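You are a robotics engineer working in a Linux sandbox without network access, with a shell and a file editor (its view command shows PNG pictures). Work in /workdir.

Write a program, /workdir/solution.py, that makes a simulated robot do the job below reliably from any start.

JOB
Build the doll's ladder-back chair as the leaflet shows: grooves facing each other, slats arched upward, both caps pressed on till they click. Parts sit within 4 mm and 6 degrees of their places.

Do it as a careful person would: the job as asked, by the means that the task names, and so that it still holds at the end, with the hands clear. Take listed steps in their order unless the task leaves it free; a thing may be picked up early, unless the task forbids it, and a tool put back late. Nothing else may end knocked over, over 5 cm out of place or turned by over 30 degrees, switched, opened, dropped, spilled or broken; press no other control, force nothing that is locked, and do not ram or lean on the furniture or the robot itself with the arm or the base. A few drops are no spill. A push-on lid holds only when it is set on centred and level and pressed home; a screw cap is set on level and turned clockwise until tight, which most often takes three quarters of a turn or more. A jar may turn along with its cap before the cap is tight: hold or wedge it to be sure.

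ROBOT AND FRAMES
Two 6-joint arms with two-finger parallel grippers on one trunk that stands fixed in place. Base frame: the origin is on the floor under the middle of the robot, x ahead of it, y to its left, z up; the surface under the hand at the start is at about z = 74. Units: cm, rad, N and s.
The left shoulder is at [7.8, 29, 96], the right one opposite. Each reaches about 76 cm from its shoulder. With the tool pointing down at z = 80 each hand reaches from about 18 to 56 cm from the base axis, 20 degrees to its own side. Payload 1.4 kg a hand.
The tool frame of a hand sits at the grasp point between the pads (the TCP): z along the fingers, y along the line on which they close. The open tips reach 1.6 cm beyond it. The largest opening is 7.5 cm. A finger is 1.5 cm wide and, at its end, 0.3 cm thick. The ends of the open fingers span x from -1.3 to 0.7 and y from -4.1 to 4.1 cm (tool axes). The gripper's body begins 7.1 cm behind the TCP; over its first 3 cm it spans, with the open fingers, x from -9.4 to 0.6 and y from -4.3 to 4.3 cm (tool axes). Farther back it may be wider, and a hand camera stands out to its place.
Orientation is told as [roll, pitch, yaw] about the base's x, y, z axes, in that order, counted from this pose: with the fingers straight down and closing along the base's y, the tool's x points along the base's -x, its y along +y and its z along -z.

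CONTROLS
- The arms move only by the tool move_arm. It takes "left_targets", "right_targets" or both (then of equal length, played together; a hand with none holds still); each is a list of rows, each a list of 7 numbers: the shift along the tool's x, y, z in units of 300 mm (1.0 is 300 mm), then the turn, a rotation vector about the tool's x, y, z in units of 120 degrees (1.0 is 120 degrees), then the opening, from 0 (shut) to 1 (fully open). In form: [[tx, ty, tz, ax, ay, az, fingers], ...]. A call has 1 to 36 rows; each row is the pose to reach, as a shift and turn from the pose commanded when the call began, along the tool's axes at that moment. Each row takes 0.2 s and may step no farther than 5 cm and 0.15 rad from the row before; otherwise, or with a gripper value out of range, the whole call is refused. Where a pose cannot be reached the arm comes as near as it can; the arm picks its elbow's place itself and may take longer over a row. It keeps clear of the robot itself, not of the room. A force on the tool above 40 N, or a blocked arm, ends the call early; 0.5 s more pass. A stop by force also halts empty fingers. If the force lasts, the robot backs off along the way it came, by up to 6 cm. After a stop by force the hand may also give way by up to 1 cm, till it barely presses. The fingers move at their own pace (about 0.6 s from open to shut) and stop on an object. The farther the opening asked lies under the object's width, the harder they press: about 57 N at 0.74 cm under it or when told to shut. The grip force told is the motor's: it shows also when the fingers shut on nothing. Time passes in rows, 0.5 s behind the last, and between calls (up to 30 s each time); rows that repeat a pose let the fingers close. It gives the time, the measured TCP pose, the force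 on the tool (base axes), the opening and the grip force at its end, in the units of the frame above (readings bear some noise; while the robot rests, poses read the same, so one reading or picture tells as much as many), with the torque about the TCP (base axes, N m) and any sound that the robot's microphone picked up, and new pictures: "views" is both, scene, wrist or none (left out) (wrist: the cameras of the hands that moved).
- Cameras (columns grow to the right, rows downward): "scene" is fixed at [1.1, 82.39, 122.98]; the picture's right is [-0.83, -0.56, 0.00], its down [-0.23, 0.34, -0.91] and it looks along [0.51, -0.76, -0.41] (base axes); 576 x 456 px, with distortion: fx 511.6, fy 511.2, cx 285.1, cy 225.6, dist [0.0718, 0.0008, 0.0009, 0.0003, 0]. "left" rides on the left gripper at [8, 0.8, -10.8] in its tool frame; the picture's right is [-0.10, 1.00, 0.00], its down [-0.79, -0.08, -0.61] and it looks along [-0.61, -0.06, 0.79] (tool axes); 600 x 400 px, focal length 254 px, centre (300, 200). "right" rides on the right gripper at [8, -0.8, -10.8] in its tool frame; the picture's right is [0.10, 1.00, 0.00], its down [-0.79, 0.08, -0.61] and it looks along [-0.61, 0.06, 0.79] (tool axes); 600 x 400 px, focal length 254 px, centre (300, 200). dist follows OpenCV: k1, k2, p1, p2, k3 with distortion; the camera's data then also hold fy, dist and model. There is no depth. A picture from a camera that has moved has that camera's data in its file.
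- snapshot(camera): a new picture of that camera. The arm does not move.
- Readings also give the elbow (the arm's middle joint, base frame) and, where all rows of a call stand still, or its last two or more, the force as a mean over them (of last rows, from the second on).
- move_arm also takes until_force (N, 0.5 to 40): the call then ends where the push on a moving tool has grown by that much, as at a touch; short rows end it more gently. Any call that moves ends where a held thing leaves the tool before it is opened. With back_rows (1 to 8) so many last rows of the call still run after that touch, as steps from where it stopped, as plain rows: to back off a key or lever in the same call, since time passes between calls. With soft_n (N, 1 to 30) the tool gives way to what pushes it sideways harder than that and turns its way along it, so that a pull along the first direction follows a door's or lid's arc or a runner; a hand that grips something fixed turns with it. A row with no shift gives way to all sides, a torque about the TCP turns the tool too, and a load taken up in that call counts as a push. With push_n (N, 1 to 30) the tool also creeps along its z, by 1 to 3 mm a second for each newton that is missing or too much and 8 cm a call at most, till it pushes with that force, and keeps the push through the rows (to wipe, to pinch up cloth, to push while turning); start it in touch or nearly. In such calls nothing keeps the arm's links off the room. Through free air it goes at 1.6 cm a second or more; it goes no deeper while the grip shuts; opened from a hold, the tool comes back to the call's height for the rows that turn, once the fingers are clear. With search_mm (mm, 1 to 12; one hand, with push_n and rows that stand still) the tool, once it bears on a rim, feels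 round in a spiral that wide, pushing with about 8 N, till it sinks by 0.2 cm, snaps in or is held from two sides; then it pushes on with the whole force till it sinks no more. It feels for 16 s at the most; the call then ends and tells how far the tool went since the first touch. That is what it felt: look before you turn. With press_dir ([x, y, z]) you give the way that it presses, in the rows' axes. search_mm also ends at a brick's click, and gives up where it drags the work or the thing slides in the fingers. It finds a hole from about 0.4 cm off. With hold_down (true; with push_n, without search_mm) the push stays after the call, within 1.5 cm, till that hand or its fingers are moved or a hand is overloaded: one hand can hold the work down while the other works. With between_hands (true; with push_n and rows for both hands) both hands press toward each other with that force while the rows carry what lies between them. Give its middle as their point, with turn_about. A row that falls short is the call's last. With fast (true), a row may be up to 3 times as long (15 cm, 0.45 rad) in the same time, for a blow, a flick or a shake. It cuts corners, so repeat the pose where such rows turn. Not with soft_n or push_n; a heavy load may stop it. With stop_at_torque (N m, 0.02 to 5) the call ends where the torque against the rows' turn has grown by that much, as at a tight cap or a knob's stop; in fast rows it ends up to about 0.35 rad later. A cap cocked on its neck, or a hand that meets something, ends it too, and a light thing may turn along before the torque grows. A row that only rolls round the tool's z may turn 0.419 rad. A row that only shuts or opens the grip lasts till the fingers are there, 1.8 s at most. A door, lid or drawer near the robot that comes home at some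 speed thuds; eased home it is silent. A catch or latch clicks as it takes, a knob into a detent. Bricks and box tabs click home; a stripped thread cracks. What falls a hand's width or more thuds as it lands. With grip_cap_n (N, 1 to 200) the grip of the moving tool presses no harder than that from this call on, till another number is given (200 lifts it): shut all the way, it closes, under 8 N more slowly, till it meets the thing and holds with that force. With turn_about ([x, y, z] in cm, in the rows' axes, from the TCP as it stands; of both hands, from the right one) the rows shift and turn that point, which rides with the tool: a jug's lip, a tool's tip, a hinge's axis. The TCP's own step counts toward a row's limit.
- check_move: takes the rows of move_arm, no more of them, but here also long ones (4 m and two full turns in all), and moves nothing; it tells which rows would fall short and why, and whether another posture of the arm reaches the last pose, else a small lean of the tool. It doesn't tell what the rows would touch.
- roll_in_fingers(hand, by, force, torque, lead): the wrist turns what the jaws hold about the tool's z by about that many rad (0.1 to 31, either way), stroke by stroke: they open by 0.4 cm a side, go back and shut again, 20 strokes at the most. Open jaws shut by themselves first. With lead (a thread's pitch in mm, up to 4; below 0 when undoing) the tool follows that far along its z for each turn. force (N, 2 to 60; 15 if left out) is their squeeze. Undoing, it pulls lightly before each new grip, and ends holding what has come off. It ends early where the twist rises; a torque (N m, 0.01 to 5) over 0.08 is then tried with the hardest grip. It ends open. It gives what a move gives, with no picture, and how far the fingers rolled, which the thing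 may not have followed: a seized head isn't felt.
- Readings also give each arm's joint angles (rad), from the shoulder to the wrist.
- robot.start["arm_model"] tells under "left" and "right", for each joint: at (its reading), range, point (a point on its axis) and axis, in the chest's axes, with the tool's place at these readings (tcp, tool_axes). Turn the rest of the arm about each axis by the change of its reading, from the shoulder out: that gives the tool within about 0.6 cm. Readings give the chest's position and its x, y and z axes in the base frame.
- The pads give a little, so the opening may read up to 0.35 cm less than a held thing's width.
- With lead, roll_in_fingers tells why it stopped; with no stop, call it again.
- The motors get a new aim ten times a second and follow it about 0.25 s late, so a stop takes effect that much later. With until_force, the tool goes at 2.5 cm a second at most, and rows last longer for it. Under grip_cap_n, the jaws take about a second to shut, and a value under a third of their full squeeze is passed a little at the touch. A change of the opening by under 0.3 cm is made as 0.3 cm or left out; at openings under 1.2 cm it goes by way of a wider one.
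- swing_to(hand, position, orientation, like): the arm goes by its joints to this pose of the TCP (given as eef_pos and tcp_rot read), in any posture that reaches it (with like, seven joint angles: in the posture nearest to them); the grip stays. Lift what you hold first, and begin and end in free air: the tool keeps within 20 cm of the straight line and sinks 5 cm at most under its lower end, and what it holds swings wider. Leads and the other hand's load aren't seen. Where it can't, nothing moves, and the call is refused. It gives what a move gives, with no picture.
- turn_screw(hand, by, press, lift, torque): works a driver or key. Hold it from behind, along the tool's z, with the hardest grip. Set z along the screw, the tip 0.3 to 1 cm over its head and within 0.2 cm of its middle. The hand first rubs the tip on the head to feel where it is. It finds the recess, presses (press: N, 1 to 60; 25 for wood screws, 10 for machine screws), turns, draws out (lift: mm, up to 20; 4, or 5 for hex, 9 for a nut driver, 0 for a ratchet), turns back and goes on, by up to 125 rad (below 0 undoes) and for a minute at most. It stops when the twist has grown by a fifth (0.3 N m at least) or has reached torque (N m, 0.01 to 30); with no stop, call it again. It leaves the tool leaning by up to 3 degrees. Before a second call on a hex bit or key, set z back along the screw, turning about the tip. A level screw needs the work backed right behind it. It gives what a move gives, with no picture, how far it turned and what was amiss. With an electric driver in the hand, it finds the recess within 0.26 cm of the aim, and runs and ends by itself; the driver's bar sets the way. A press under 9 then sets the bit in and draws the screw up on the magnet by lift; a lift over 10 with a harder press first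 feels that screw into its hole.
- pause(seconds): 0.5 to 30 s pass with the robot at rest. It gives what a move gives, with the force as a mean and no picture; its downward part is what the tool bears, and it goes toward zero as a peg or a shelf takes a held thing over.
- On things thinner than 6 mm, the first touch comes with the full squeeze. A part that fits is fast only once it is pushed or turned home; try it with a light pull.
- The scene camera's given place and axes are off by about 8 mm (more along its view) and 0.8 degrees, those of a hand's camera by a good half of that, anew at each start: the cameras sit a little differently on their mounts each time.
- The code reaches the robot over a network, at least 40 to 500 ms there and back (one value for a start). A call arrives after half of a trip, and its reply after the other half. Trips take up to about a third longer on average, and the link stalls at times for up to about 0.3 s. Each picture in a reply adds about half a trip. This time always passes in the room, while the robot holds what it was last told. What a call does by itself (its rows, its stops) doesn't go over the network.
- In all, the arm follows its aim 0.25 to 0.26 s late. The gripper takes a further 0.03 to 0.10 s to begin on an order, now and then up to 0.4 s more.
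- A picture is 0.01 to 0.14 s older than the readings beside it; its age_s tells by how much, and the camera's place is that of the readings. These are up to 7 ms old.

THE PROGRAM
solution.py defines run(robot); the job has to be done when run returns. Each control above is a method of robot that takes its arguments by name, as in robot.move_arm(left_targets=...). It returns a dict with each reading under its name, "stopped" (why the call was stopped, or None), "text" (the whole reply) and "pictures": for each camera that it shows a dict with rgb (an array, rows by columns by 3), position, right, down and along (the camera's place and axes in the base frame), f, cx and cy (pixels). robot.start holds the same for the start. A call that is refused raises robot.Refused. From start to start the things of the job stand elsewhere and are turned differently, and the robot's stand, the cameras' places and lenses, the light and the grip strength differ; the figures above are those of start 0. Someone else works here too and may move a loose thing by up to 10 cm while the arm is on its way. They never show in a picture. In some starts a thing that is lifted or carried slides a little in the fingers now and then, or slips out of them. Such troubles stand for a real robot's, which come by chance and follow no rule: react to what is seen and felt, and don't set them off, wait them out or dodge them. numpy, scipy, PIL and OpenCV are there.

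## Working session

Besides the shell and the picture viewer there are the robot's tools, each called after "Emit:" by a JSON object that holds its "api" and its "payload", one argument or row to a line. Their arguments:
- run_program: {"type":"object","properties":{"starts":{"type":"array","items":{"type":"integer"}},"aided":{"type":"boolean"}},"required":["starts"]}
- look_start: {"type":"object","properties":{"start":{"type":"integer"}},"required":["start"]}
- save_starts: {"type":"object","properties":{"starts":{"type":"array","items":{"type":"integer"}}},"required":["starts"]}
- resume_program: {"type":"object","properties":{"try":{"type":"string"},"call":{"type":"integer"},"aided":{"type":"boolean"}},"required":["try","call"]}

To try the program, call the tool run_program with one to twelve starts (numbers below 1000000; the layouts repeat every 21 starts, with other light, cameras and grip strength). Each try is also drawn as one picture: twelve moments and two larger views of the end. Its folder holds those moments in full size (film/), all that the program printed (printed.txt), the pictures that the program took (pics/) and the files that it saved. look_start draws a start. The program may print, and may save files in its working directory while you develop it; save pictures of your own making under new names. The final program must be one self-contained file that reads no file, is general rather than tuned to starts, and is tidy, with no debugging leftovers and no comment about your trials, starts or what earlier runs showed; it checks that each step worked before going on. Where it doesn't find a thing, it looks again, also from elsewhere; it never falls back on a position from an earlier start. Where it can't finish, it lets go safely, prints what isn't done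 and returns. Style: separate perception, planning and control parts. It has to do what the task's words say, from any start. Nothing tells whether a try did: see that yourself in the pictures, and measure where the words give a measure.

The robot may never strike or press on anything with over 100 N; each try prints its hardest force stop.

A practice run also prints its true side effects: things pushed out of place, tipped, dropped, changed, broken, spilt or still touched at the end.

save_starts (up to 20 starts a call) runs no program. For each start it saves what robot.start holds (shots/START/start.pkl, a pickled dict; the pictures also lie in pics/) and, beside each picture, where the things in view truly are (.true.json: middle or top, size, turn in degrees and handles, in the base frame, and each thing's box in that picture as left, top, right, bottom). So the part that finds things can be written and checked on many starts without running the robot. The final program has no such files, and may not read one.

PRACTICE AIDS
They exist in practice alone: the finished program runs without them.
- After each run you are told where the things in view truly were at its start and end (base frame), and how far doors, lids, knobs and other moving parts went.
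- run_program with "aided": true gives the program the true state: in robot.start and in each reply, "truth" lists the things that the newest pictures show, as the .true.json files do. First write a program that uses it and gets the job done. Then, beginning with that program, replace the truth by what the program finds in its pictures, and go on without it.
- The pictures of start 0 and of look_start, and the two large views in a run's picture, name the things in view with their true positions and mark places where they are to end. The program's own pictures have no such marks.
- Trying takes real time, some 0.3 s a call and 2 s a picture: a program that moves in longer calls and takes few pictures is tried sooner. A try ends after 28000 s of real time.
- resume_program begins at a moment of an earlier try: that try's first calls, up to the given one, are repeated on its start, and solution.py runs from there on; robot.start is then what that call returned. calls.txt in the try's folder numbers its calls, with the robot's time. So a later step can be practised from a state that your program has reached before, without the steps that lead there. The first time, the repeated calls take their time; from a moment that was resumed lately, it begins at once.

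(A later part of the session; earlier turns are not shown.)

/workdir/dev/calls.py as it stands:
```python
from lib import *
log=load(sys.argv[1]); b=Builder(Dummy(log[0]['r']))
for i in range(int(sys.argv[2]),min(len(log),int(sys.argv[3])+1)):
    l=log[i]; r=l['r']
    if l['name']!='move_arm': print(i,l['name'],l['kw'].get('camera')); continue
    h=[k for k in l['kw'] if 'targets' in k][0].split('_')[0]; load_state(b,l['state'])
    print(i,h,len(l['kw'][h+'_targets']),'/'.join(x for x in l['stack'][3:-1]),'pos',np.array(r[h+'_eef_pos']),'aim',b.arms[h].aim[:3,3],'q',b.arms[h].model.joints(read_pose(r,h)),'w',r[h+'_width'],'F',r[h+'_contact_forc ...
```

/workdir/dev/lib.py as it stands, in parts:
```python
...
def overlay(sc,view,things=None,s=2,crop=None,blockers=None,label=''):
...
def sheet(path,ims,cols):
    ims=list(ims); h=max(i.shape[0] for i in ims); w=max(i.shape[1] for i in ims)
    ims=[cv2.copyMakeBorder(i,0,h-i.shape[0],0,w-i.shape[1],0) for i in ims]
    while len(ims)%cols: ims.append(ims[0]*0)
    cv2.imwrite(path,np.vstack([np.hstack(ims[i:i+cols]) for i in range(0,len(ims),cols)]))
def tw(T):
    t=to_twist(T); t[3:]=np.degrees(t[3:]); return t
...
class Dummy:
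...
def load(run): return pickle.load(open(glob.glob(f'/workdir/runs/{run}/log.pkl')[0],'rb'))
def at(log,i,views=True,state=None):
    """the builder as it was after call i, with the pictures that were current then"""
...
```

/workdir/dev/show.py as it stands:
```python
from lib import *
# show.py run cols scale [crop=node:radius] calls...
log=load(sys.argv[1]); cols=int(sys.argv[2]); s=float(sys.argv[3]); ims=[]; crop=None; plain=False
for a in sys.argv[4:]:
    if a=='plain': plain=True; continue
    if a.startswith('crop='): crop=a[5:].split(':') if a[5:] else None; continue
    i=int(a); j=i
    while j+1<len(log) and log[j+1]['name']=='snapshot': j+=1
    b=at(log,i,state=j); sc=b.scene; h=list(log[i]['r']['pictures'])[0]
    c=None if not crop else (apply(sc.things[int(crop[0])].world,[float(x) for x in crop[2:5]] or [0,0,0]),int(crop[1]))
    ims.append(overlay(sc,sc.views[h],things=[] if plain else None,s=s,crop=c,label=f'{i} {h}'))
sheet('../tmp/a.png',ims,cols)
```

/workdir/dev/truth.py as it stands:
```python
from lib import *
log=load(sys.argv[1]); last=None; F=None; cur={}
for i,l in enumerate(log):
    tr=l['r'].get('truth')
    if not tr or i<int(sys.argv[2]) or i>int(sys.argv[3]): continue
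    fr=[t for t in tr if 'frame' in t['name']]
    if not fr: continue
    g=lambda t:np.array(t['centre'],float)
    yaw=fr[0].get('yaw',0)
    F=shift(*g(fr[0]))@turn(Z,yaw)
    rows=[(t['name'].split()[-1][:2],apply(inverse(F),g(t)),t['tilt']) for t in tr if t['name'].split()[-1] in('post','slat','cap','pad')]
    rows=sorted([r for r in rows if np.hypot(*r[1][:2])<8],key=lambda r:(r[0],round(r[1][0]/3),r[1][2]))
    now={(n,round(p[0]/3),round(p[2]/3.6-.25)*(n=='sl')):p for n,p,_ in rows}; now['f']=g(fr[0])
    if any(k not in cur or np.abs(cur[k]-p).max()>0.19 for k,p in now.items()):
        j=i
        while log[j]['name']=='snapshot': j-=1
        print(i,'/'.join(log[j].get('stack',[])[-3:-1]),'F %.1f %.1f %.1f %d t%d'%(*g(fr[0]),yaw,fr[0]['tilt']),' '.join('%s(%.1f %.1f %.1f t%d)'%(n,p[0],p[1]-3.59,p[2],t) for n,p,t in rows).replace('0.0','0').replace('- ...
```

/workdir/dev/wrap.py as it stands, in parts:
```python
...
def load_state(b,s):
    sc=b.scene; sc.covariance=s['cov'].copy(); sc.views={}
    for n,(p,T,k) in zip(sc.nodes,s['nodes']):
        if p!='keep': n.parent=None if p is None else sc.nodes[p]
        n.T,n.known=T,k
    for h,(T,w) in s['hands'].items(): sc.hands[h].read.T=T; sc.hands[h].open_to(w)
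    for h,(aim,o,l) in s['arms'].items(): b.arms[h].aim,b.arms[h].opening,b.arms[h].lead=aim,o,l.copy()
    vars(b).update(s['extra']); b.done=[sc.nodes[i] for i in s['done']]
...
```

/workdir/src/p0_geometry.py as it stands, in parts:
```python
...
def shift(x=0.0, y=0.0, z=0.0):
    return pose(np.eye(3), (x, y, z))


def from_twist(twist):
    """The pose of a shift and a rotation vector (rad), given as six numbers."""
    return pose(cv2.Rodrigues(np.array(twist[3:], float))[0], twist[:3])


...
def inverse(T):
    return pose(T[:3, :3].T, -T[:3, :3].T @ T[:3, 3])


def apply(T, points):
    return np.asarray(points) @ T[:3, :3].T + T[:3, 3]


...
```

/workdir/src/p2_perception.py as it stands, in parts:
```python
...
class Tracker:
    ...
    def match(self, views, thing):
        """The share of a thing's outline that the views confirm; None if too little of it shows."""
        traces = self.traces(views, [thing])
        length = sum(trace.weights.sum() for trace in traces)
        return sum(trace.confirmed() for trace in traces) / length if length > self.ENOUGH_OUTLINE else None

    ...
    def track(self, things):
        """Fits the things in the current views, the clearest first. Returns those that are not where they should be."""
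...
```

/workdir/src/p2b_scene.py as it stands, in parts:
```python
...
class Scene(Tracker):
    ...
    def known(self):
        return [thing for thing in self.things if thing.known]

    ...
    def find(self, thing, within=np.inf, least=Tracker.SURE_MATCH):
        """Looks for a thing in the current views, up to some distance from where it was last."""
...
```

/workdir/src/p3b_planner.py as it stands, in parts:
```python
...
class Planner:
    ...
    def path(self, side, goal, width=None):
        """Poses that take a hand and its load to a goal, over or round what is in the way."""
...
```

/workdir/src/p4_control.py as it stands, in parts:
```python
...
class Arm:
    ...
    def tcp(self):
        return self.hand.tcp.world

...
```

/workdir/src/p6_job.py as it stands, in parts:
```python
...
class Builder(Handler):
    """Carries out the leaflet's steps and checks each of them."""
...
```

View /workdir/tmp/a.png

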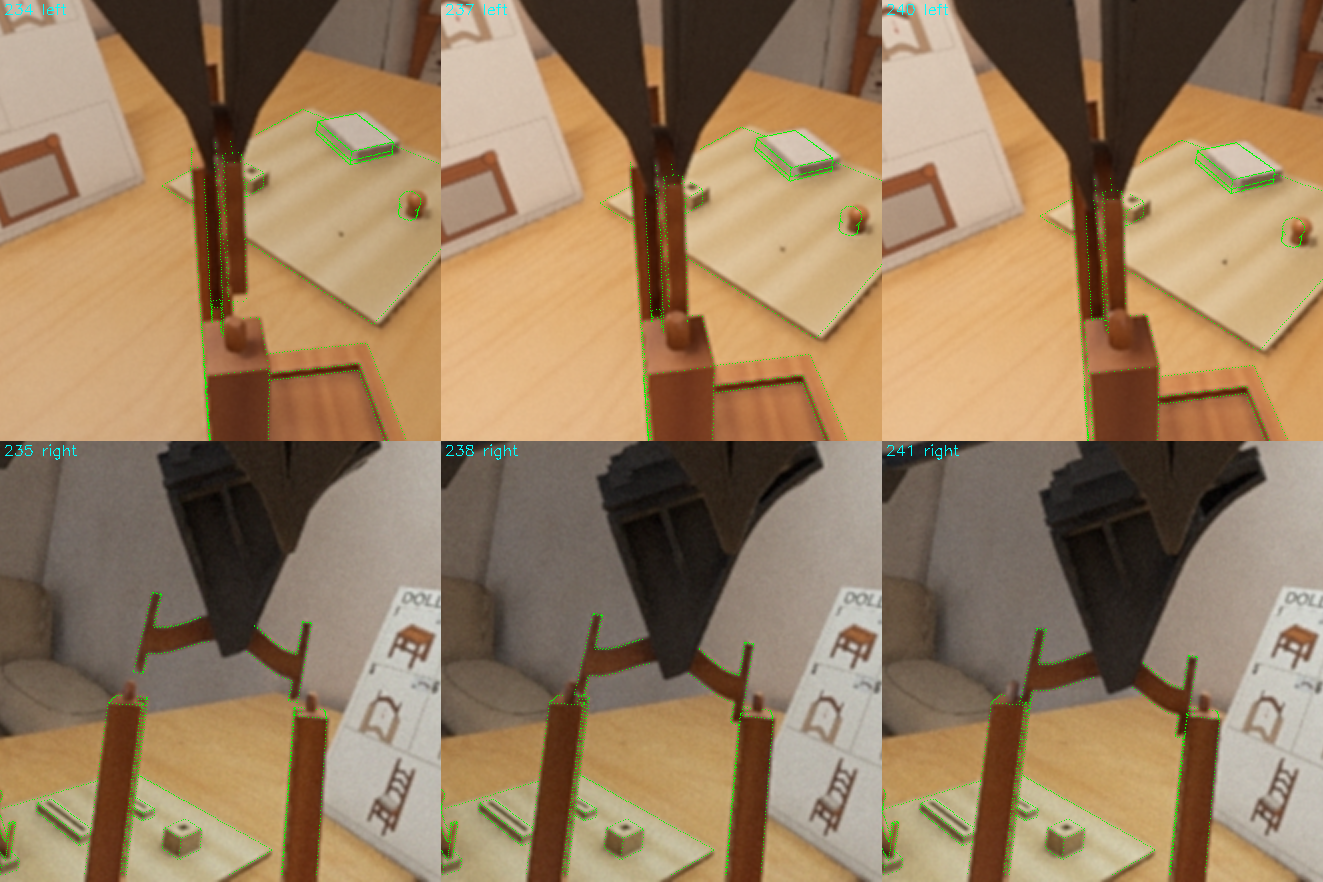

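```bash
cd /workdir/dev; export OMP_NUM_THREADS=1 OPENBLAS_NUM_THREADS=1; cat > t.py <<'EOF'
from lib import *
def inplane(T):
    y=T[:3,1]; s=np.sign(y[1]); ax=np.cross(y,s*Y); R=from_twist(np.r_[0,0,0,ax])
    T=R@T; T[1,3]=0; return T
ims=[]
for run in sorted(glob.glob('../runs/013_start*')):
    log=load(os.path.basename(run))
    idx=[i for i,l in enumerate(log) if l['name']=='snapshot' and 'thread_slat' in l['stack'] and 'offer' in l['stack'] and l['kw']['camera']=='left']
    if not idx: continue
    out=[]
    for n,i in enumerate(idx[:9]):
        b=at(log,i,state=i+1 if log[i+1]['name']=='snapshot' else i); sc=b.scene; v=sc.views['left']; h=sc.hands['left']; s=b.arms['left'].load
        if n%3==0: continue
        T=s.T; d=tw(inverse(inplane(T))@T); m0=sc.match([v],s); s.T=inplane(T); m1=sc.match([v],s)
        ms=[]
        for dy in np.arange(-0.3,0.31,0.02):
            s.T=shift(y=dy)@inplane(T); ms.append(sc.match([v],s) or 0)
        s.T=inplane(T)
        if n%3==2: out.append('%.2f/%.2f/%.2f@%.2f'%(m0,m1,max(ms),-0.3+0.02*np.argmax(ms)))
        if n==5: ims.append(overlay(sc,v,things=[s]+h.fingers,s=2,crop=(apply(h.tcp.world,(1.5,0,1)),80),blockers=[s],label=run[-7:]))
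    print(run[-8:],tw(inverse(h.mount)@h.camera.T),tw(inverse(h.mount)@at(log,1,False).scene.hands['left'].camera.T),out)
sheet('../tmp/a.png',ims,4)
EOF
python t.py
```

```text
3_start0 [ 0.07  0.21 -0.02 -0.08 -0.13 -0.09] [ 0.06  0.2  -0.03 -0.13 -0.1  -0.11] ['0.76/0.72/0.73@-0.02', '0.73/0.71/0.72@-0.02']
3_start1 [-0.15  0.21  0.41  0.3   0.01  0.34] [-0.16  0.2   0.41  0.19  0.04  0.32] ['0.77/0.75/0.76@0.02', '0.74/0.71/0.72@0.02', '0.75/0.74/0.75@0.02']
_start11 [ 0.4  -0.3   0.68 -0.35 -0.08  0.15] [ 0.39 -0.3   0.68 -0.36 -0.04  0.12] ['0.77/0.72/0.76@-0.02', '0.79/0.74/0.77@-0.02', '0.80/0.77/0.78@-0.02']
_start13 [ 0.02  0.52 -0.26 -0.23 -0.12 -0.32] [ 0.02  0.51 -0.27 -0.27 -0.14 -0.34] ['0.75/0.74/0.74@0.00', '0.75/0.76/0.76@0.00', '0.75/0.73/0.73@0.00']
3_start2 [-0.13 -0.3  -0.27  0.09 -0.08  0.13] [-0.14 -0.3  -0.28  0.08 -0.03  0.1 ] ['0.66/0.63/0.63@-0.02', '0.68/0.66/0.66@0.00', '0.68/0.70/0.70@0.00']
3_start5 [-0.3  -0.28 -0.29  0.05 -0.1   0.09] [-0.31 -0.27 -0.31  0.07 -0.05  0.09] ['0.77/0.78/0.78@0.00', '0.79/0.79/0.79@0.00', '0.78/0.80/0.80@0.00']
3_start6 [ 0.02  0.28  1.09  0.13 -0.09  0.04] [ 0.01  0.28  1.08  0.09 -0.06  0.02] ['0.78/0.78/0.78@0.00', '0.77/0.77/0.77@0.00', '0.78/0.78/0.78@0.00']
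3_start7 [-0.06  0.24 -0.08  0.09  0.    0.32] [-0.07  0.23 -0.09  0.02  0.06  0.3 ] ['0.77/0.76/0.76@0.00', '0.76/0.76/0.76@0.00', '0.79/0.77/0.78@-0.02']
```

View /workdir/tmp/a.png

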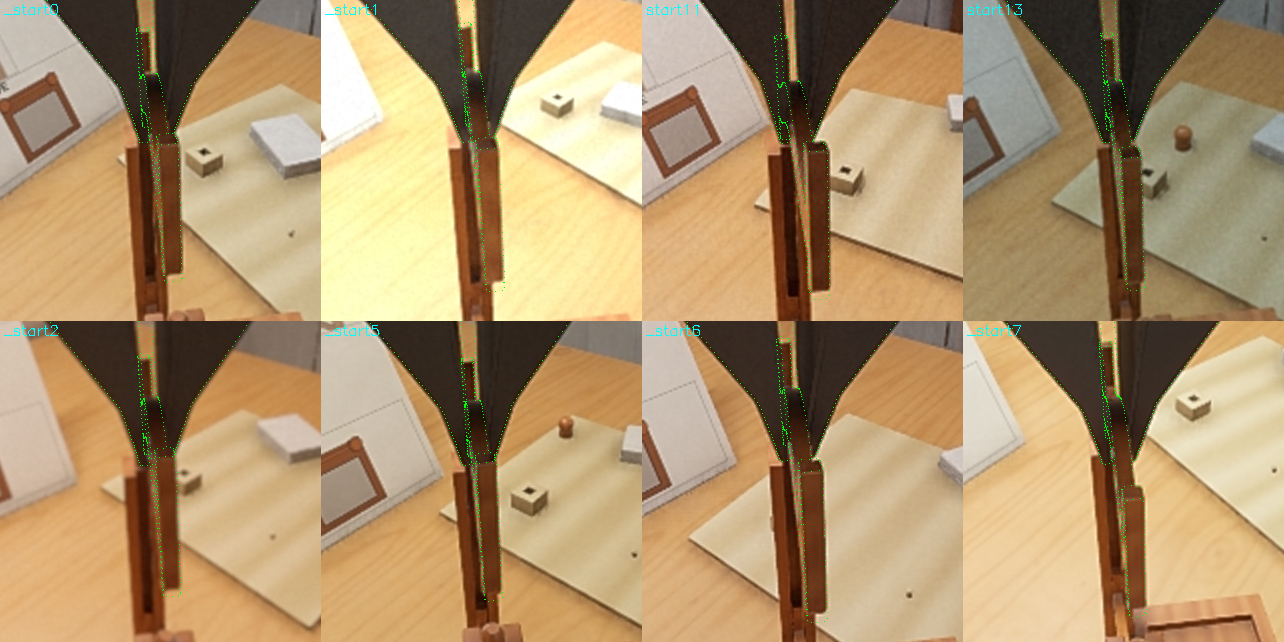

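```bash
cd /workdir/dev; export OMP_NUM_THREADS=1 OPENBLAS_NUM_THREADS=1; python calls.py 013_start18 46 58 | grep -v snap; python truth.py 013_start18 30 61; python show.py 013_start18 2 1 53 54 56 57; cat > t.py <<'EOF'
from lib import *
# estimate vs truth for held things, in frame-relative terms
for run in sorted(glob.glob('../runs/013_start*')):
    log=load(os.path.basename(run)); b=Builder(Dummy(log[0]['r'])); out=[]; first={}
    for i,l in enumerate(log):
        if l['name']!='snapshot' or not l['state']: continue
        load_state(b,l['state']); h=l['kw']['camera']; p=b.arms[h].load
        if not p or p.kind=='frame': first.pop(h,None); continue
        c=[np.array(t['centre']) for t in l['r']['truth'] if t['name'].endswith(p.kind)]
        if not c: continue
        c=min(c,key=lambda x:np.linalg.norm(x-p.centre)); e=p.centre-c
        if abs(e[2])>0.45 and first.get(h) is not p: out.append('%d %s %s'%(i,p.kind,e.round(1))); first[h]=p
    print(run[-8:],out[:6])
EOF
python t.py
```

```text
46 right 7 fit_post/take/pick/grip pos [ 56.53 -18.63  85.39] aim [ 56.66 -19.11  85.01] q [ 0.27  0.68  1.25 -2.51 -0.24 -0.35] w 1.4 F [-0.2, 0.2, 1.9] 
47 right 10 fit_post/take/pick/glide pos [ 56.2  -18.83  87.87] aim [ 56.71 -19.06  89.28] q [ 0.27  0.66  1.16 -2.36 -0.24 -0.35] w 1.4 F [-1.2, 0.4, -0.7] 
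49 left 17 fit_post/offer/reach/rest/travel/follow pos [ 28.76  25.21 104.6 ] aim [ 28.51  25.21 104.55] q [-0.18 -0.22  1.5  -1.58  0.    0.14] w 3.02 F [0.6, 0.6, -0.1] 
50 right 19 fit_post/offer/reach/travel/follow pos [39.62  6.97 95.32] aim [39.72  6.93 96.1 ] q [ 0.75  0.62  0.92 -2.    0.4   0.66] w 1.4 F [0.0, 1.1, -1.5] 
51 left 2 fit_post/offer/watch/travel/follow pos [ 28.67  25.75 104.31] aim [ 28.73  25.81 104.11] q [-0.18 -0.22  1.51 -1.58  0.02  0.12] w 0.0 F [0.3, 0.2, -0.6] 
52 right 9 fit_post/offer/settle pos [39.55  6.9  94.26] aim [39.85  6.68 94.82] q [ 0.75  0.61  0.98 -2.04  0.4   0.68] w 1.4 F [0.1, 1.2, -0.1] 
55 right 11 fit_post/offer/settle pos [37.    9.14 94.32] aim [37.32  8.91 94.93] q [ 0.81  0.68  0.85 -1.9   0.46  0.86] w 1.4 F [1.7, 0.5, 0.7] 
58 right 11 fit_post/engage/settle pos [34.31 10.12 95.11] aim [34.58  9.92 94.62] q [ 0.82  0.57  1.05 -2.04  0.61  0.96] w 1.4 F [-0.7, 0.0, 0.7] 
30 pick/grip F 58.6 2.3 78.3 -148 t0 
31 pick/glide F 58.0 2.6 78.9 -148 t2 
32 shove/follow F 36.4 3.1 79.1 -93 t7 
33 shove/settle F 36.7 2.8 79.1 -92 t4 
34 shove/glide F 36.9 2.7 78.6 -92 t4 
35 let_go/open F 36.9 2.9 78.2 -92 t0 
50 travel/follow F 34.7 3.9 78.2 -78 t0 po(-1.3 1.8 8.0 t4)
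52 offer/settle F 34.6 3.9 78.2 -78 t0 po(-1.5 1.6 7.0 t4)
55 offer/settle F 33.2 4.4 78.4 -75 t12 po(-3.1 1.1 6.8 t4)
58 engage/settle F 41.6 9.2 5.0 -81 t90 po(-2.7 -10.9 81.2 t4)
61 back_off/glide F 41.6 9.2 5.0 -81 t90 po(-2.6 -10.9 85.4 t4)
3_start0 ['80 post [-0.2 -0.  -1.3]']
3_start1 ['369 cap [ 0.2  0.4 -0.7]']
_start11 []
_start12 []
_start13 []
_start18 ['54 post [-0.5  0.   6. ]']
3_start2 []
3_start4 []
3_start5 ['307 cap [  8.7 -14.1 -17. ]']
3_start6 []
3_start7 []
3_start8 ['85 post [ 0.7  1.5 -0.9]']
```

View /workdir/tmp/a.png

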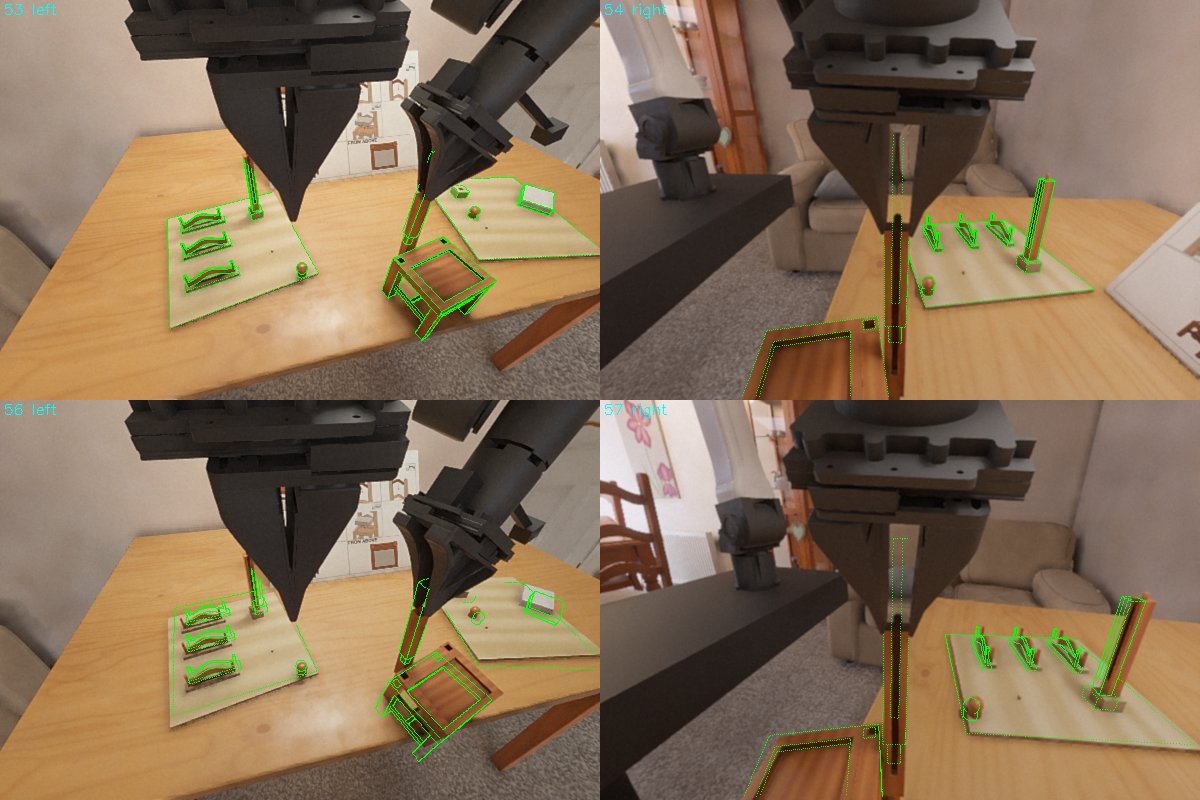

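```bash
cd /workdir/dev; export OMP_NUM_THREADS=1 OPENBLAS_NUM_THREADS=1; cat fake.py; wc toy.py; python show.py 013_start8 2 1 112 113 135 136 && cp ../tmp/a.png ../tmp/b.png; python show.py 013_start12 2 1 178 179; python -c "
import cv2,numpy as np
cv2.imwrite('../tmp/a.png',np.vstack([cv2.imread('../tmp/b.png'),cv2.imread('../tmp/a.png')]))"; grep -h '   try' ../runs/013_start8/dbg.txt | sed -n '/^\[113\]/,/^\[194\]/p' | head -12;  grep -h '^\[179\]' ../runs/013_start12/dbg.txt
```

```text
from lib import *
import lib, traceback
def truth_of(s):
    th=[]
    for f in glob.glob(f'/workdir/shots/{s}/pics/*.true.json'):
        for t in json.load(open(f))['things']:
            if not any(u['name']==t['name'] and np.linalg.norm(np.subtract(u['centre'],t['centre']))<.5 for u in th): th.append(t)
    return th
class Fake:
    def __init__(s,start): s.start=start; s.r=dict(start); s.r['stopped']=None; s.r['text']='heard: snap'; s.rows=0; s.calls=0
    def move_arm(s,**kw):
        h=[h for h in SIDES if h+'_targets' in kw][0]; rows=np.array(kw[h+'_targets']); assert len(rows)<=36
        T0=last=read_pose(s.r,h); s.rows+=len(rows); s.calls+=1
        for row in rows:
            T=T0@from_twist(row[:6]*np.repeat([30,np.radians(120)],3)); d,a=gap(last,T); assert d<5 and a<8.59,(d,a); last=T; assert 0<=row[6]<=1
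        s.r=dict(s.r); s.r[h+'_eef_pos']=T[:3,3]; s.r[h+'_tcp_rot']=Rotation.from_matrix((T@FINGERS_DOWN)[:3,:3]).as_euler('xyz'); s.r[h+'_width']=max(row[6]*7.5,s.hold.get(h,0))
        if row[6]>0: s.hold.pop(h,0)
        return s.r
    hold={}
def setup(s):
    st=pickle.load(open(f'../shots/{s}/start.pkl','rb')); R=Fake(st); R.hold={}; b=Builder(R); sc=b.scene; th=truth_of(s)
    P=lambda t: shift(*t['centre'][:2],t['foot_top_z'][0])@turn(Z,t['yaw'])
    get=lambda n: sorted([t for t in th if n in t['name']],key=lambda t:-t['centre'][1])
    for n,things in (('frame',[sc.frame]),('pad',[sc.pad]),('cap',sc.caps),('board',sc.boards)):
        for x,t in zip(things,get(n)): sc.put(x,None,P(t),spread())
    for p in sc.posts+sc.slats: p.known=True
    for x in sc.things:
        if not x.known: print('  no truth for',x.kind); sc.put(x,None,shift(29,47,74),spread())
    b.look=lambda *a,**k: set(); sc.calibrate=lambda:0; sc.report=['aaa99']; sc.choose=lambda t,o:(sc.put(t,*o[0]) or 1,0)
    for a in b.arms.values():
        def grip(w,a=a,g=a.grip): R.hold[a.side]=w-.08; g(w)
        a.grip=grip
    return b,R
if __name__=='__main__':
    v='-v' in sys.argv
    for s in [int(a) for a in sys.argv[1:] if a!='-v']:
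        b,R=setup(s); notes=[]
        lib.DBG=(lambda *a: print(*a)) if v else (lambda *a: notes.append(a[0][:4]+':'+a[1][0]) if a[0] in('post','slat','cap','pad','shove') else notes.append('%.1f'%a[1]) if a[0]=='slid' else 0)
        lib.Builder=lambda r: b; t=time.time()
        try: run(R); res='ok'
        except Exception as e: res=repr(e)+' '+' '.join(x.name for x in traceback.extract_tb(e.__traceback__)[2:])
        lib.Builder=Builder
        print(s,res,'cpu %.0f rows %d calls %d'%(time.time()-t,R.rows,R.calls),*notes,flush=True)
  93  426 7339 toy.py
[113]    try frame 0.72 0.74 [33.91 -1.56 78.25] 0.0
[113]    try post 0.92 0.76 [45.75  2.73 74.82] 90.61
[136]    try post 0.9 0.55 [47.1   4.13 74.58] 91.11
[136]    try post 0.76 0.55 [47.13  4.19 74.57] 91.19
[136]    try post 0.55 0.35 [38.8   6.35 76.07] 86.12
[136]    try post 0.92 0.67 [ 24.23 -11.64  75.11] 80.15
[194]    try post 0.93 0.74 [ 23.94 -11.92  74.59] 97.59
[179]    try post 0.89 0.41 [38.47  6.76 74.05] 89.87
[179]    try post 0.8 0.6 [23.75  8.32 74.73] 95.5
[179]    try post 0.55 0.53 [23.95 -0.25 73.33] 102.37
[179]    try post 0.54 0.62 [23.84  8.3  74.23] 97.21
[179]    try post 0.43 0.33 [22.3  -2.7  74.84] 103.52
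[179] find post True [23.84  8.3  74.23] -0.22 97.21
```

View /workdir/tmp/a.png

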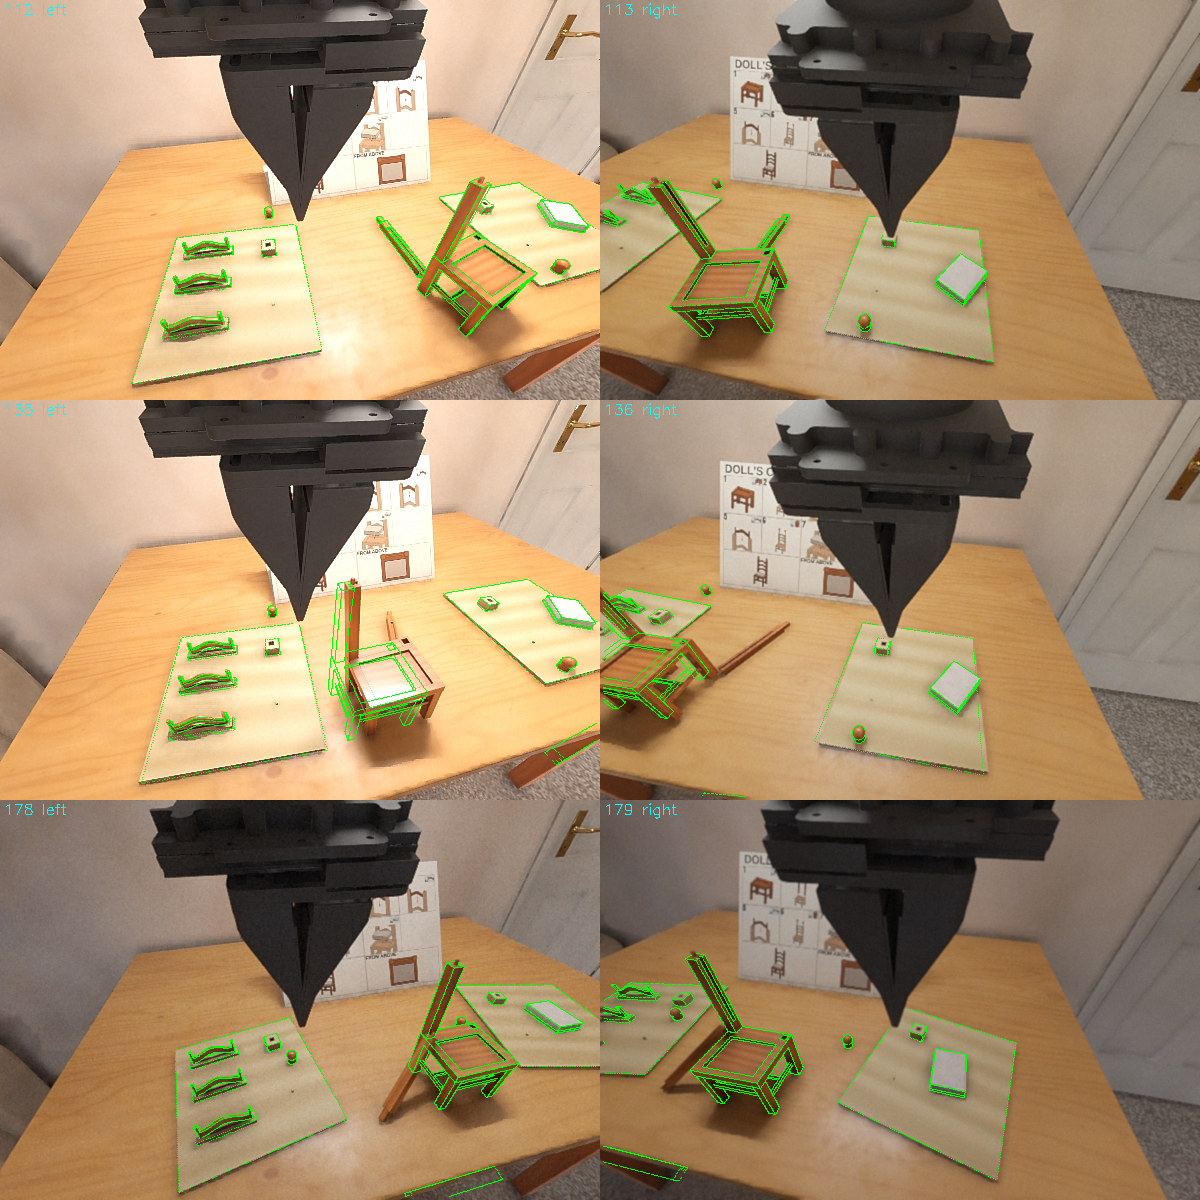

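```bash
cd /workdir/dev; export OMP_NUM_THREADS=1 OPENBLAS_NUM_THREADS=1; python truth.py 013_start8 110 140;  python calls.py 013_start8 121 134 | grep -v snap | cut -c1-150; cat > t.py <<'EOF'
from lib import *
log=load('013_start8')
for i in (128,132,136):
    if log[i]['name']!='snapshot': continue
    j=i
    while log[j]['name']=='snapshot': j-=1
    b=at(log,i,state=j); sc=b.scene; print(i,sc.frame.position,[t.kind for t in sc.track(sc.known())],*sc.report,sc.frame.position)
log=load('013_start2')
for i in (400,440,470,475,478,479):
    b=at(log,i); print(i,max(np.abs(n.T[:3,:3]@n.T[:3,:3].T-np.eye(3)).max() for n in b.scene.nodes),np.abs(b.scene.covariance).max())
import warnings; warnings.simplefilter('error')
sc=b.scene
for t in [sc.frame]+sc.posts: print(sc.find(t,14,.57) or sc.find(t,np.inf,.57))
EOF
python t.py 2>&1 | cut -c1-250 | grep -v '   try' | tail -22; cat toy.py
```

```text
110 travel/follow F 34.2 -1.9 78.2 -76 t0 po(-4.2 -0.1 10.2 t0)
122 pick/grip F 34.4 -1.9 78.2 -76 t0 po(-4.2 0 10.3 t0)
123 pick/glide F 33.7 -2.5 79.1 -76 t2 po(-4.4 0.4 10 t2)
124 shove/follow F 35.4 10.4 79.3 -92 t1 po(-4.3 0.2 10.1 t1)
125 shove/settle F 35.2 10.9 79.1 -92 t1 po(-4.4 0 10.2 t1)
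126 shove/glide F 35.6 11.0 78.9 -93 t3 po(-4.5 -0.5 10.3 t3)
127 let_go/open F 35.9 11.1 78.7 -91 t4 po(-4.8 -0.7 10.2 t4)
128 shove/glide F 36.2 11.4 78.7 -91 t6 po(-5.5 0 9.8 t7)
121 right 4 place_chair/shove/pick/glide pos [30.18 -3.27 83.84] aim [30.01 -3.4  83.34] q [ 0.77  0.37  1.72 -2.29  0.36  0.99] w 3.0 F [0.3, -0.1, 1
122 right 6 place_chair/shove/pick/grip pos [30.33 -3.15 83.83] aim [30.01 -3.4  83.34] q [ 0.77  0.37  1.72 -2.3   0.36  0.99] w 0.7 F [0.5, -0.6, 1.
123 right 6 place_chair/shove/pick/glide pos [29.85 -3.64 84.92] aim [30.3  -3.26 85.71] q [ 0.77  0.36  1.68 -2.21  0.36  0.99] w 0.7 F [-0.3, 0.3, -
124 right 13 place_chair/shove/follow pos [30.92 10.45 85.17] aim [31.1  10.61 85.05] q [ 0.98  0.71  1.14 -2.17  0.24  0.5 ] w 0.7 F [-0.7, -1.3, -0.
125 right 8 place_chair/shove/settle pos [30.86 10.8  84.86] aim [31.17 10.65 84.02] q [ 0.99  0.72  1.13 -2.17  0.22  0.49] w 0.7 F [0.9, 0.3, 1.3] 
126 right 6 place_chair/shove/glide pos [31.1  10.96 84.5 ] aim [31.43 10.65 82.86] q [ 0.99  0.73  1.13 -2.2   0.22  0.49] w 0.7 F [-1.6, -0.6, 3.5] 
127 right 2 place_chair/shove/let_go/open pos [31.01 10.92 84.29] aim [31.43 10.65 82.86] q [ 0.98  0.73  1.13 -2.2   0.23  0.49] w 2.69 F [-1.5, -1.7
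128 right 6 place_chair/shove/glide pos [31.15 10.57 86.41] aim [31.36 10.82 87.45] q [ 0.98  0.73  1.05 -2.08  0.24  0.49] w 2.69 F [-0.4, -0.5, 0.3]
130 right 26 fit_post/take/pick/approach/reach/travel/follow pos [48.23  2.63 79.5 ] aim [48.45  2.3  79.12] q [ 0.65  1.07  0.69 -2.05 -0.12 -0.61] w
131 right 8 fit_post/take/pick/approach/settle pos [48.4   2.37 78.53] aim [48.44  2.24 77.93] q [ 0.64  1.12  0.64 -2.02 -0.12 -0.61] w 3.28 F [0.8, 
133 left 2 survey/search/reach/travel/follow pos [ 28.97  26.46 103.56] aim [ 29.05  26.39 103.74] q [-0.17 -0.12  1.46 -1.51  0.06  0.15] w 0.0 F [-1
134 right 21 survey/search/reach/travel/follow pos [ 28.92 -26.21 104.65] aim [ 28.63 -26.14 104.54] q [ 0.14 -0.18  1.47 -1.54  0.   -0.11] w 0.0 F [
surprise 3 [('frame', np.float64(0.3), np.float64(0.71))]
132 [35.42 12.19 74.  ] ['post'] poR23 boR77 boR82 caR78 frR71 [36.07 12.1  74.  ]
surprise 3 [('frame', np.float64(0.63), np.float64(0.76)), ('post', np.float64(0.29), np.float64(0.82))]
surprise 3 [('board', np.float64(0.2), np.float64(0.8))]
surprise 3 [('pad', np.float64(0.39), np.float64(0.72))]
136 [36.14 12.58 74.  ] [] slL77 slL80 slL77 boL78 frR61 poR72 frL75 poL81 boR67 slR60 boR66 boL80 paR72 paL72 caR77 caL82 caL80 caR74 [35.84 14.06 74.  ]
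400 1.4988010832439613e-14 0.18876898637402229
440 1.4210854715202004e-14 0.02774126533285133
470 1.554312234475219e-14 0.17738198315294543
475 1.5765166949677223e-14 0.16103099128734197
478 1.5765166949677223e-14 0.18035885190995865
479 1.532107773982716e-14 0.24147929732738024
False
False
False
"""offline smoke test: ray-cast pictures and toy physics.  toy.py start[:event,event] ...   event = drop<n> | move<n> (n-th grip)"""
from lib import *
import lib, traceback
from fake import truth_of
COL={'frame':(205,140,90),'post':(190,120,72),'slat':(190,120,72),'cap':(170,102,60),'pad':(190,190,200),'board':(200,182,145),'finger':(60,60,60),'palm':(50,50,50)}
PL={}
def render(nodes,C,rng):
    v,u=np.mgrid[:400,:600]; d=np.stack([(u-299.5)/254,(v-199.5)/254,np.ones(u.shape)],-1); dw=d@C[:3,:3].T
    t=(74-C[2,3])/np.minimum(dw[...,2],-1e-6); x=C[0,3]+t*dw[...,0]; on=(x>23)&(x<100)
    depth=np.where(on,t,1e4); im=np.where(on[...,None],(205,162,112),(110,105,100)).astype(np.float32)
    for n in nodes:
        T=inverse(C)@n.world; I=inverse(T)
        for s in n.shape.solids:
            P=apply(T,s)
            if P[:,2].max()<1: continue
            if P[:,2].min()>.5: px=P[:,:2]/P[:,2:]*254+(300,200); a=np.maximum(px.min(0).astype(int)-1,0); b=np.minimum(px.max(0).astype(int)+2,(600,400))
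            elif n.kind=='palm': continue
            else: a,b=(0,0),(600,400)
            if b[0]<=a[0] or b[1]<=a[1]: continue
            if id(s) not in PL: PL[id(s)]=(s,np.unique(ConvexHull(s).equations.round(5),axis=0))
            pl=PL[id(s)][1]; w=np.s_[a[1]:b[1],a[0]:b[0]]; rate=d[w]@(pl[:,:3]@I[:3,:3]).T+1e-12; hit=-(pl[:,:3]@I[:3,3]+pl[:,3])/rate
            e=np.where(rate<0,hit,-np.inf); k=e.argmax(-1); e=e.max(-1); m=(e<np.where(rate>0,hit,np.inf).min(-1))&(e>.5)&(e<depth[w])
            sh=.62+.38*(pl[:,:3]@n.world[:3,:3].T@unit((-.45,.3,.85))); depth[w][m]=e[m]; im[w][m]=sh[k[m]][:,None]*COL[n.kind]
    edge=np.abs(cv2.Laplacian(np.minimum(depth,120).astype(np.float32),-1))>.3; im[edge]*=.93
    return (cv2.GaussianBlur(im,(0,0),.7)+rng.normal(0,1.5,im.shape)).clip(0,255).astype(np.uint8)
class Toy:
    Refused=ValueError
    def __init__(s,n,events):
        s.start=st=pickle.load(open(f'../shots/{n%21}/start.pkl','rb')); s.w=w=Scene(st); th=truth_of(n%21); s.rng=np.random.default_rng(n); s.events=events; s.grips=s.calls=s.pics=0; s.since=0; s.snapped=[]; s.stuck=None
        get=lambda k: sorted([t for t in th if k in t['name']],key=lambda t:-t['centre'][1])
        for k,things in (('frame',[w.frame]),('pad',[w.pad]),('cap',w.caps),('board',w.boards)):
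            for x,t in zip(things,get(k)): w.put(x,None,shift(*t['centre'][:2],t['foot_top_z'][0])@turn(Z,t['yaw']),spread())
        for x in w.posts+w.slats: x.known=True
        for x in w.caps:
            if not x.known or x.position[1]>46: w.put(x,None,shift(29.2,46.8,74)@turn(Z,s.rng.uniform(0,360))@patterns_for('cap')[0].rests[1],spread())
        s.aim={h:w.hands[h].read.T for h in SIDES}; s.r=dict(st); s.r['stopped']=None; st['stopped']=None
        for h in SIDES: w.hands[h].bias.T=from_twist(s.rng.normal(size=6)*loose(.2,1.5))
        st['pictures']={h:s.picture(h) for h in SIDES}
    def picture(s,h):
        H=s.w.hands[h]; C=H.read.T@H.mount
        return dict(rgb=render(s.w.blockers(),H.camera.world,s.rng),position=C[:3,3],right=C[:3,0],down=C[:3,1],along=C[:3,2],f=254,cx=300,cy=200)
    def snapshot(s,camera): s.pics+=1; return dict(pictures={camera:s.picture(camera)},text='taken',stopped=None)
    def place(s,x):
        w=s.w
        if x.kind=='frame' or (x.kind!='post' and len(w.fitted(w.posts))<2): return
        for host,T in sorted(w.places(x),key=lambda p:gap(p[0].world@p[1],x.world)[1]):
            D=inverse(host.world@T)@x.world
            if np.hypot(*D[:2,3])<(1 if D[2,3]>0 else 6) and -6<D[2,3]<{'post':1.7,'slat':11,'cap':.9,'pad':1.4}[x.kind] and gap(D,np.eye(4))[1]<25: return host,T,D
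    def fall(s,x,scatter):
        w=s.w; c=x.centre+s.rng.normal(0,scatter,3); low=x.vertices[:,2].min()-w.ground(x.centre)
        if x.kind=='frame': T=on_table(x.world)
        elif low<.6 and not scatter and x.kind=='cap': T=raised(x.world,-low)
        else:
            for _ in range(200):
                p=patterns_for(x.kind)[0]; T=shift(*c[:2],w.ground(c))@turn(Z,s.rng.uniform(0,360))@p.rests[s.rng.integers(len(p.rests))]; pts=apply(T,x.shape.skin)
                if pts[:,0].min()>25 and all(o.shape.distance(apply(inverse(o.world),pts)).min()>-.1 for o in w.things if o is not x): break
                c=c+s.rng.normal(0,1,3)
        w.put(x,None,T,spread())
    def move_arm(s,**kw):
        w=s.w; h=[h for h in SIDES if h+'_targets' in kw][0]; H=w.hands[h]; rows=np.array(kw[h+'_targets']); assert len(rows)<=36; T0=last=s.aim[h]; s.calls+=1; s.since+=1; text=''; stopped=None
        for row in rows:
            T=T0@from_twist(row[:6]*np.repeat([30,np.radians(120)],3)); d,a=gap(last,T); assert d<5 and a<8.59 and 0<=row[6]<=1,(d,a,row); last=s.aim[h]=H.read.T=T
            load=next((x for x in w.things if x.parent is H.tcp),None); want=row[6]*7.5
            if load:
                p=s.place(load)
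                if p and load.kind=='post' and abs(p[2][2,3])<.35 and len(rows)>=16: w.frame.T=on_table(load.world@inverse(p[1]))
                elif p and p[2][2,3]<0:
                    H.read.T=p[0].world@p[1]@inverse(load.seen_from(H.read))
                    if load.kind=='cap' and p[2][2,3]<-1.8 and load not in s.snapped: s.snapped.append(load); text='heard: snap'
                if want>H.width+.2:
                    w.put(load,p[0],raised(p[1],3*(f'stick{s.grips}' in s.events)),spread()) if p else s.fall(load,0); H.open_to(want)
                    if f'stick{s.grips}' in s.events: s.stuck=(load,p[1])
                elif f'drop{s.grips}' in s.events and s.since>=2:
                    s.fall(load,3); H.open_to(0); stopped='the held thing left the tool'; DBG('  toy dropped',load.kind,load.centre); break
            else:
                if want<H.width and want==0 and d==0:
                    g=corners(np.arange(-1,.61,.2),np.arange(-H.width/2,H.width/2,.02),np.arange(.2,1.6,.1))
                    for x in w.things[:9]:
                        y=g[x.shape.distance(apply(inverse(x.seen_from(H.tcp)),g))<0,1] if np.linalg.norm(x.centre-H.tcp.position)<12 else []
                        if len(y):
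                            w.put(x,H.tcp,shift(y=-(y.max()+y.min())/2)@x.seen_from(H.tcp),spread()); want=y.max()-y.min()-.05; s.grips+=1; s.since=0; break
                H.open_to(want)
                if s.stuck and np.linalg.norm(apply(H.tcp.world,1.6*Z)-apply(s.stuck[0].world,3.3*Z))<.8: s.stuck[0].T=s.stuck[1]; s.stuck=None
        if f'move{s.grips}' in s.events and s.since==4: w.frame.T=shift(*s.rng.uniform((3,-4),(7,4)))@w.frame.T@turn(Z,s.rng.uniform(-30,30)); DBG('  toy moved frame')
        s.r=dict(s.r,text=text,stopped=stopped); T=H.read.T; s.r[h+'_eef_pos']=T[:3,3]; s.r[h+'_tcp_rot']=Rotation.from_matrix((T@FINGERS_DOWN)[:3,:3]).as_euler('xyz'); s.r[h+'_width']=H.width
        return s.r
if __name__=='__main__':
    for a in sys.argv[1:]:
        n,_,ev=a.partition(':'); R=Toy(int(n),ev.split(',')); f=open(f'../tmp/toy_{n}.txt','w'); t=time.time()
        DBG=lib.DBG=lambda *a: print('[%d]'%R.calls,*[round(x,2) if isinstance(x,float) else x for x in a],file=f,flush=True)
        try: run(R)
        except Exception: print(traceback.format_exc()[-900:])
        print(a,'cpu %.0f calls %d pics %d'%(time.time()-t,R.calls,R.pics),'in chair:',len(R.w.family(R.w.frame))-1,'snapped',len(R.snapped),flush=True)
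```

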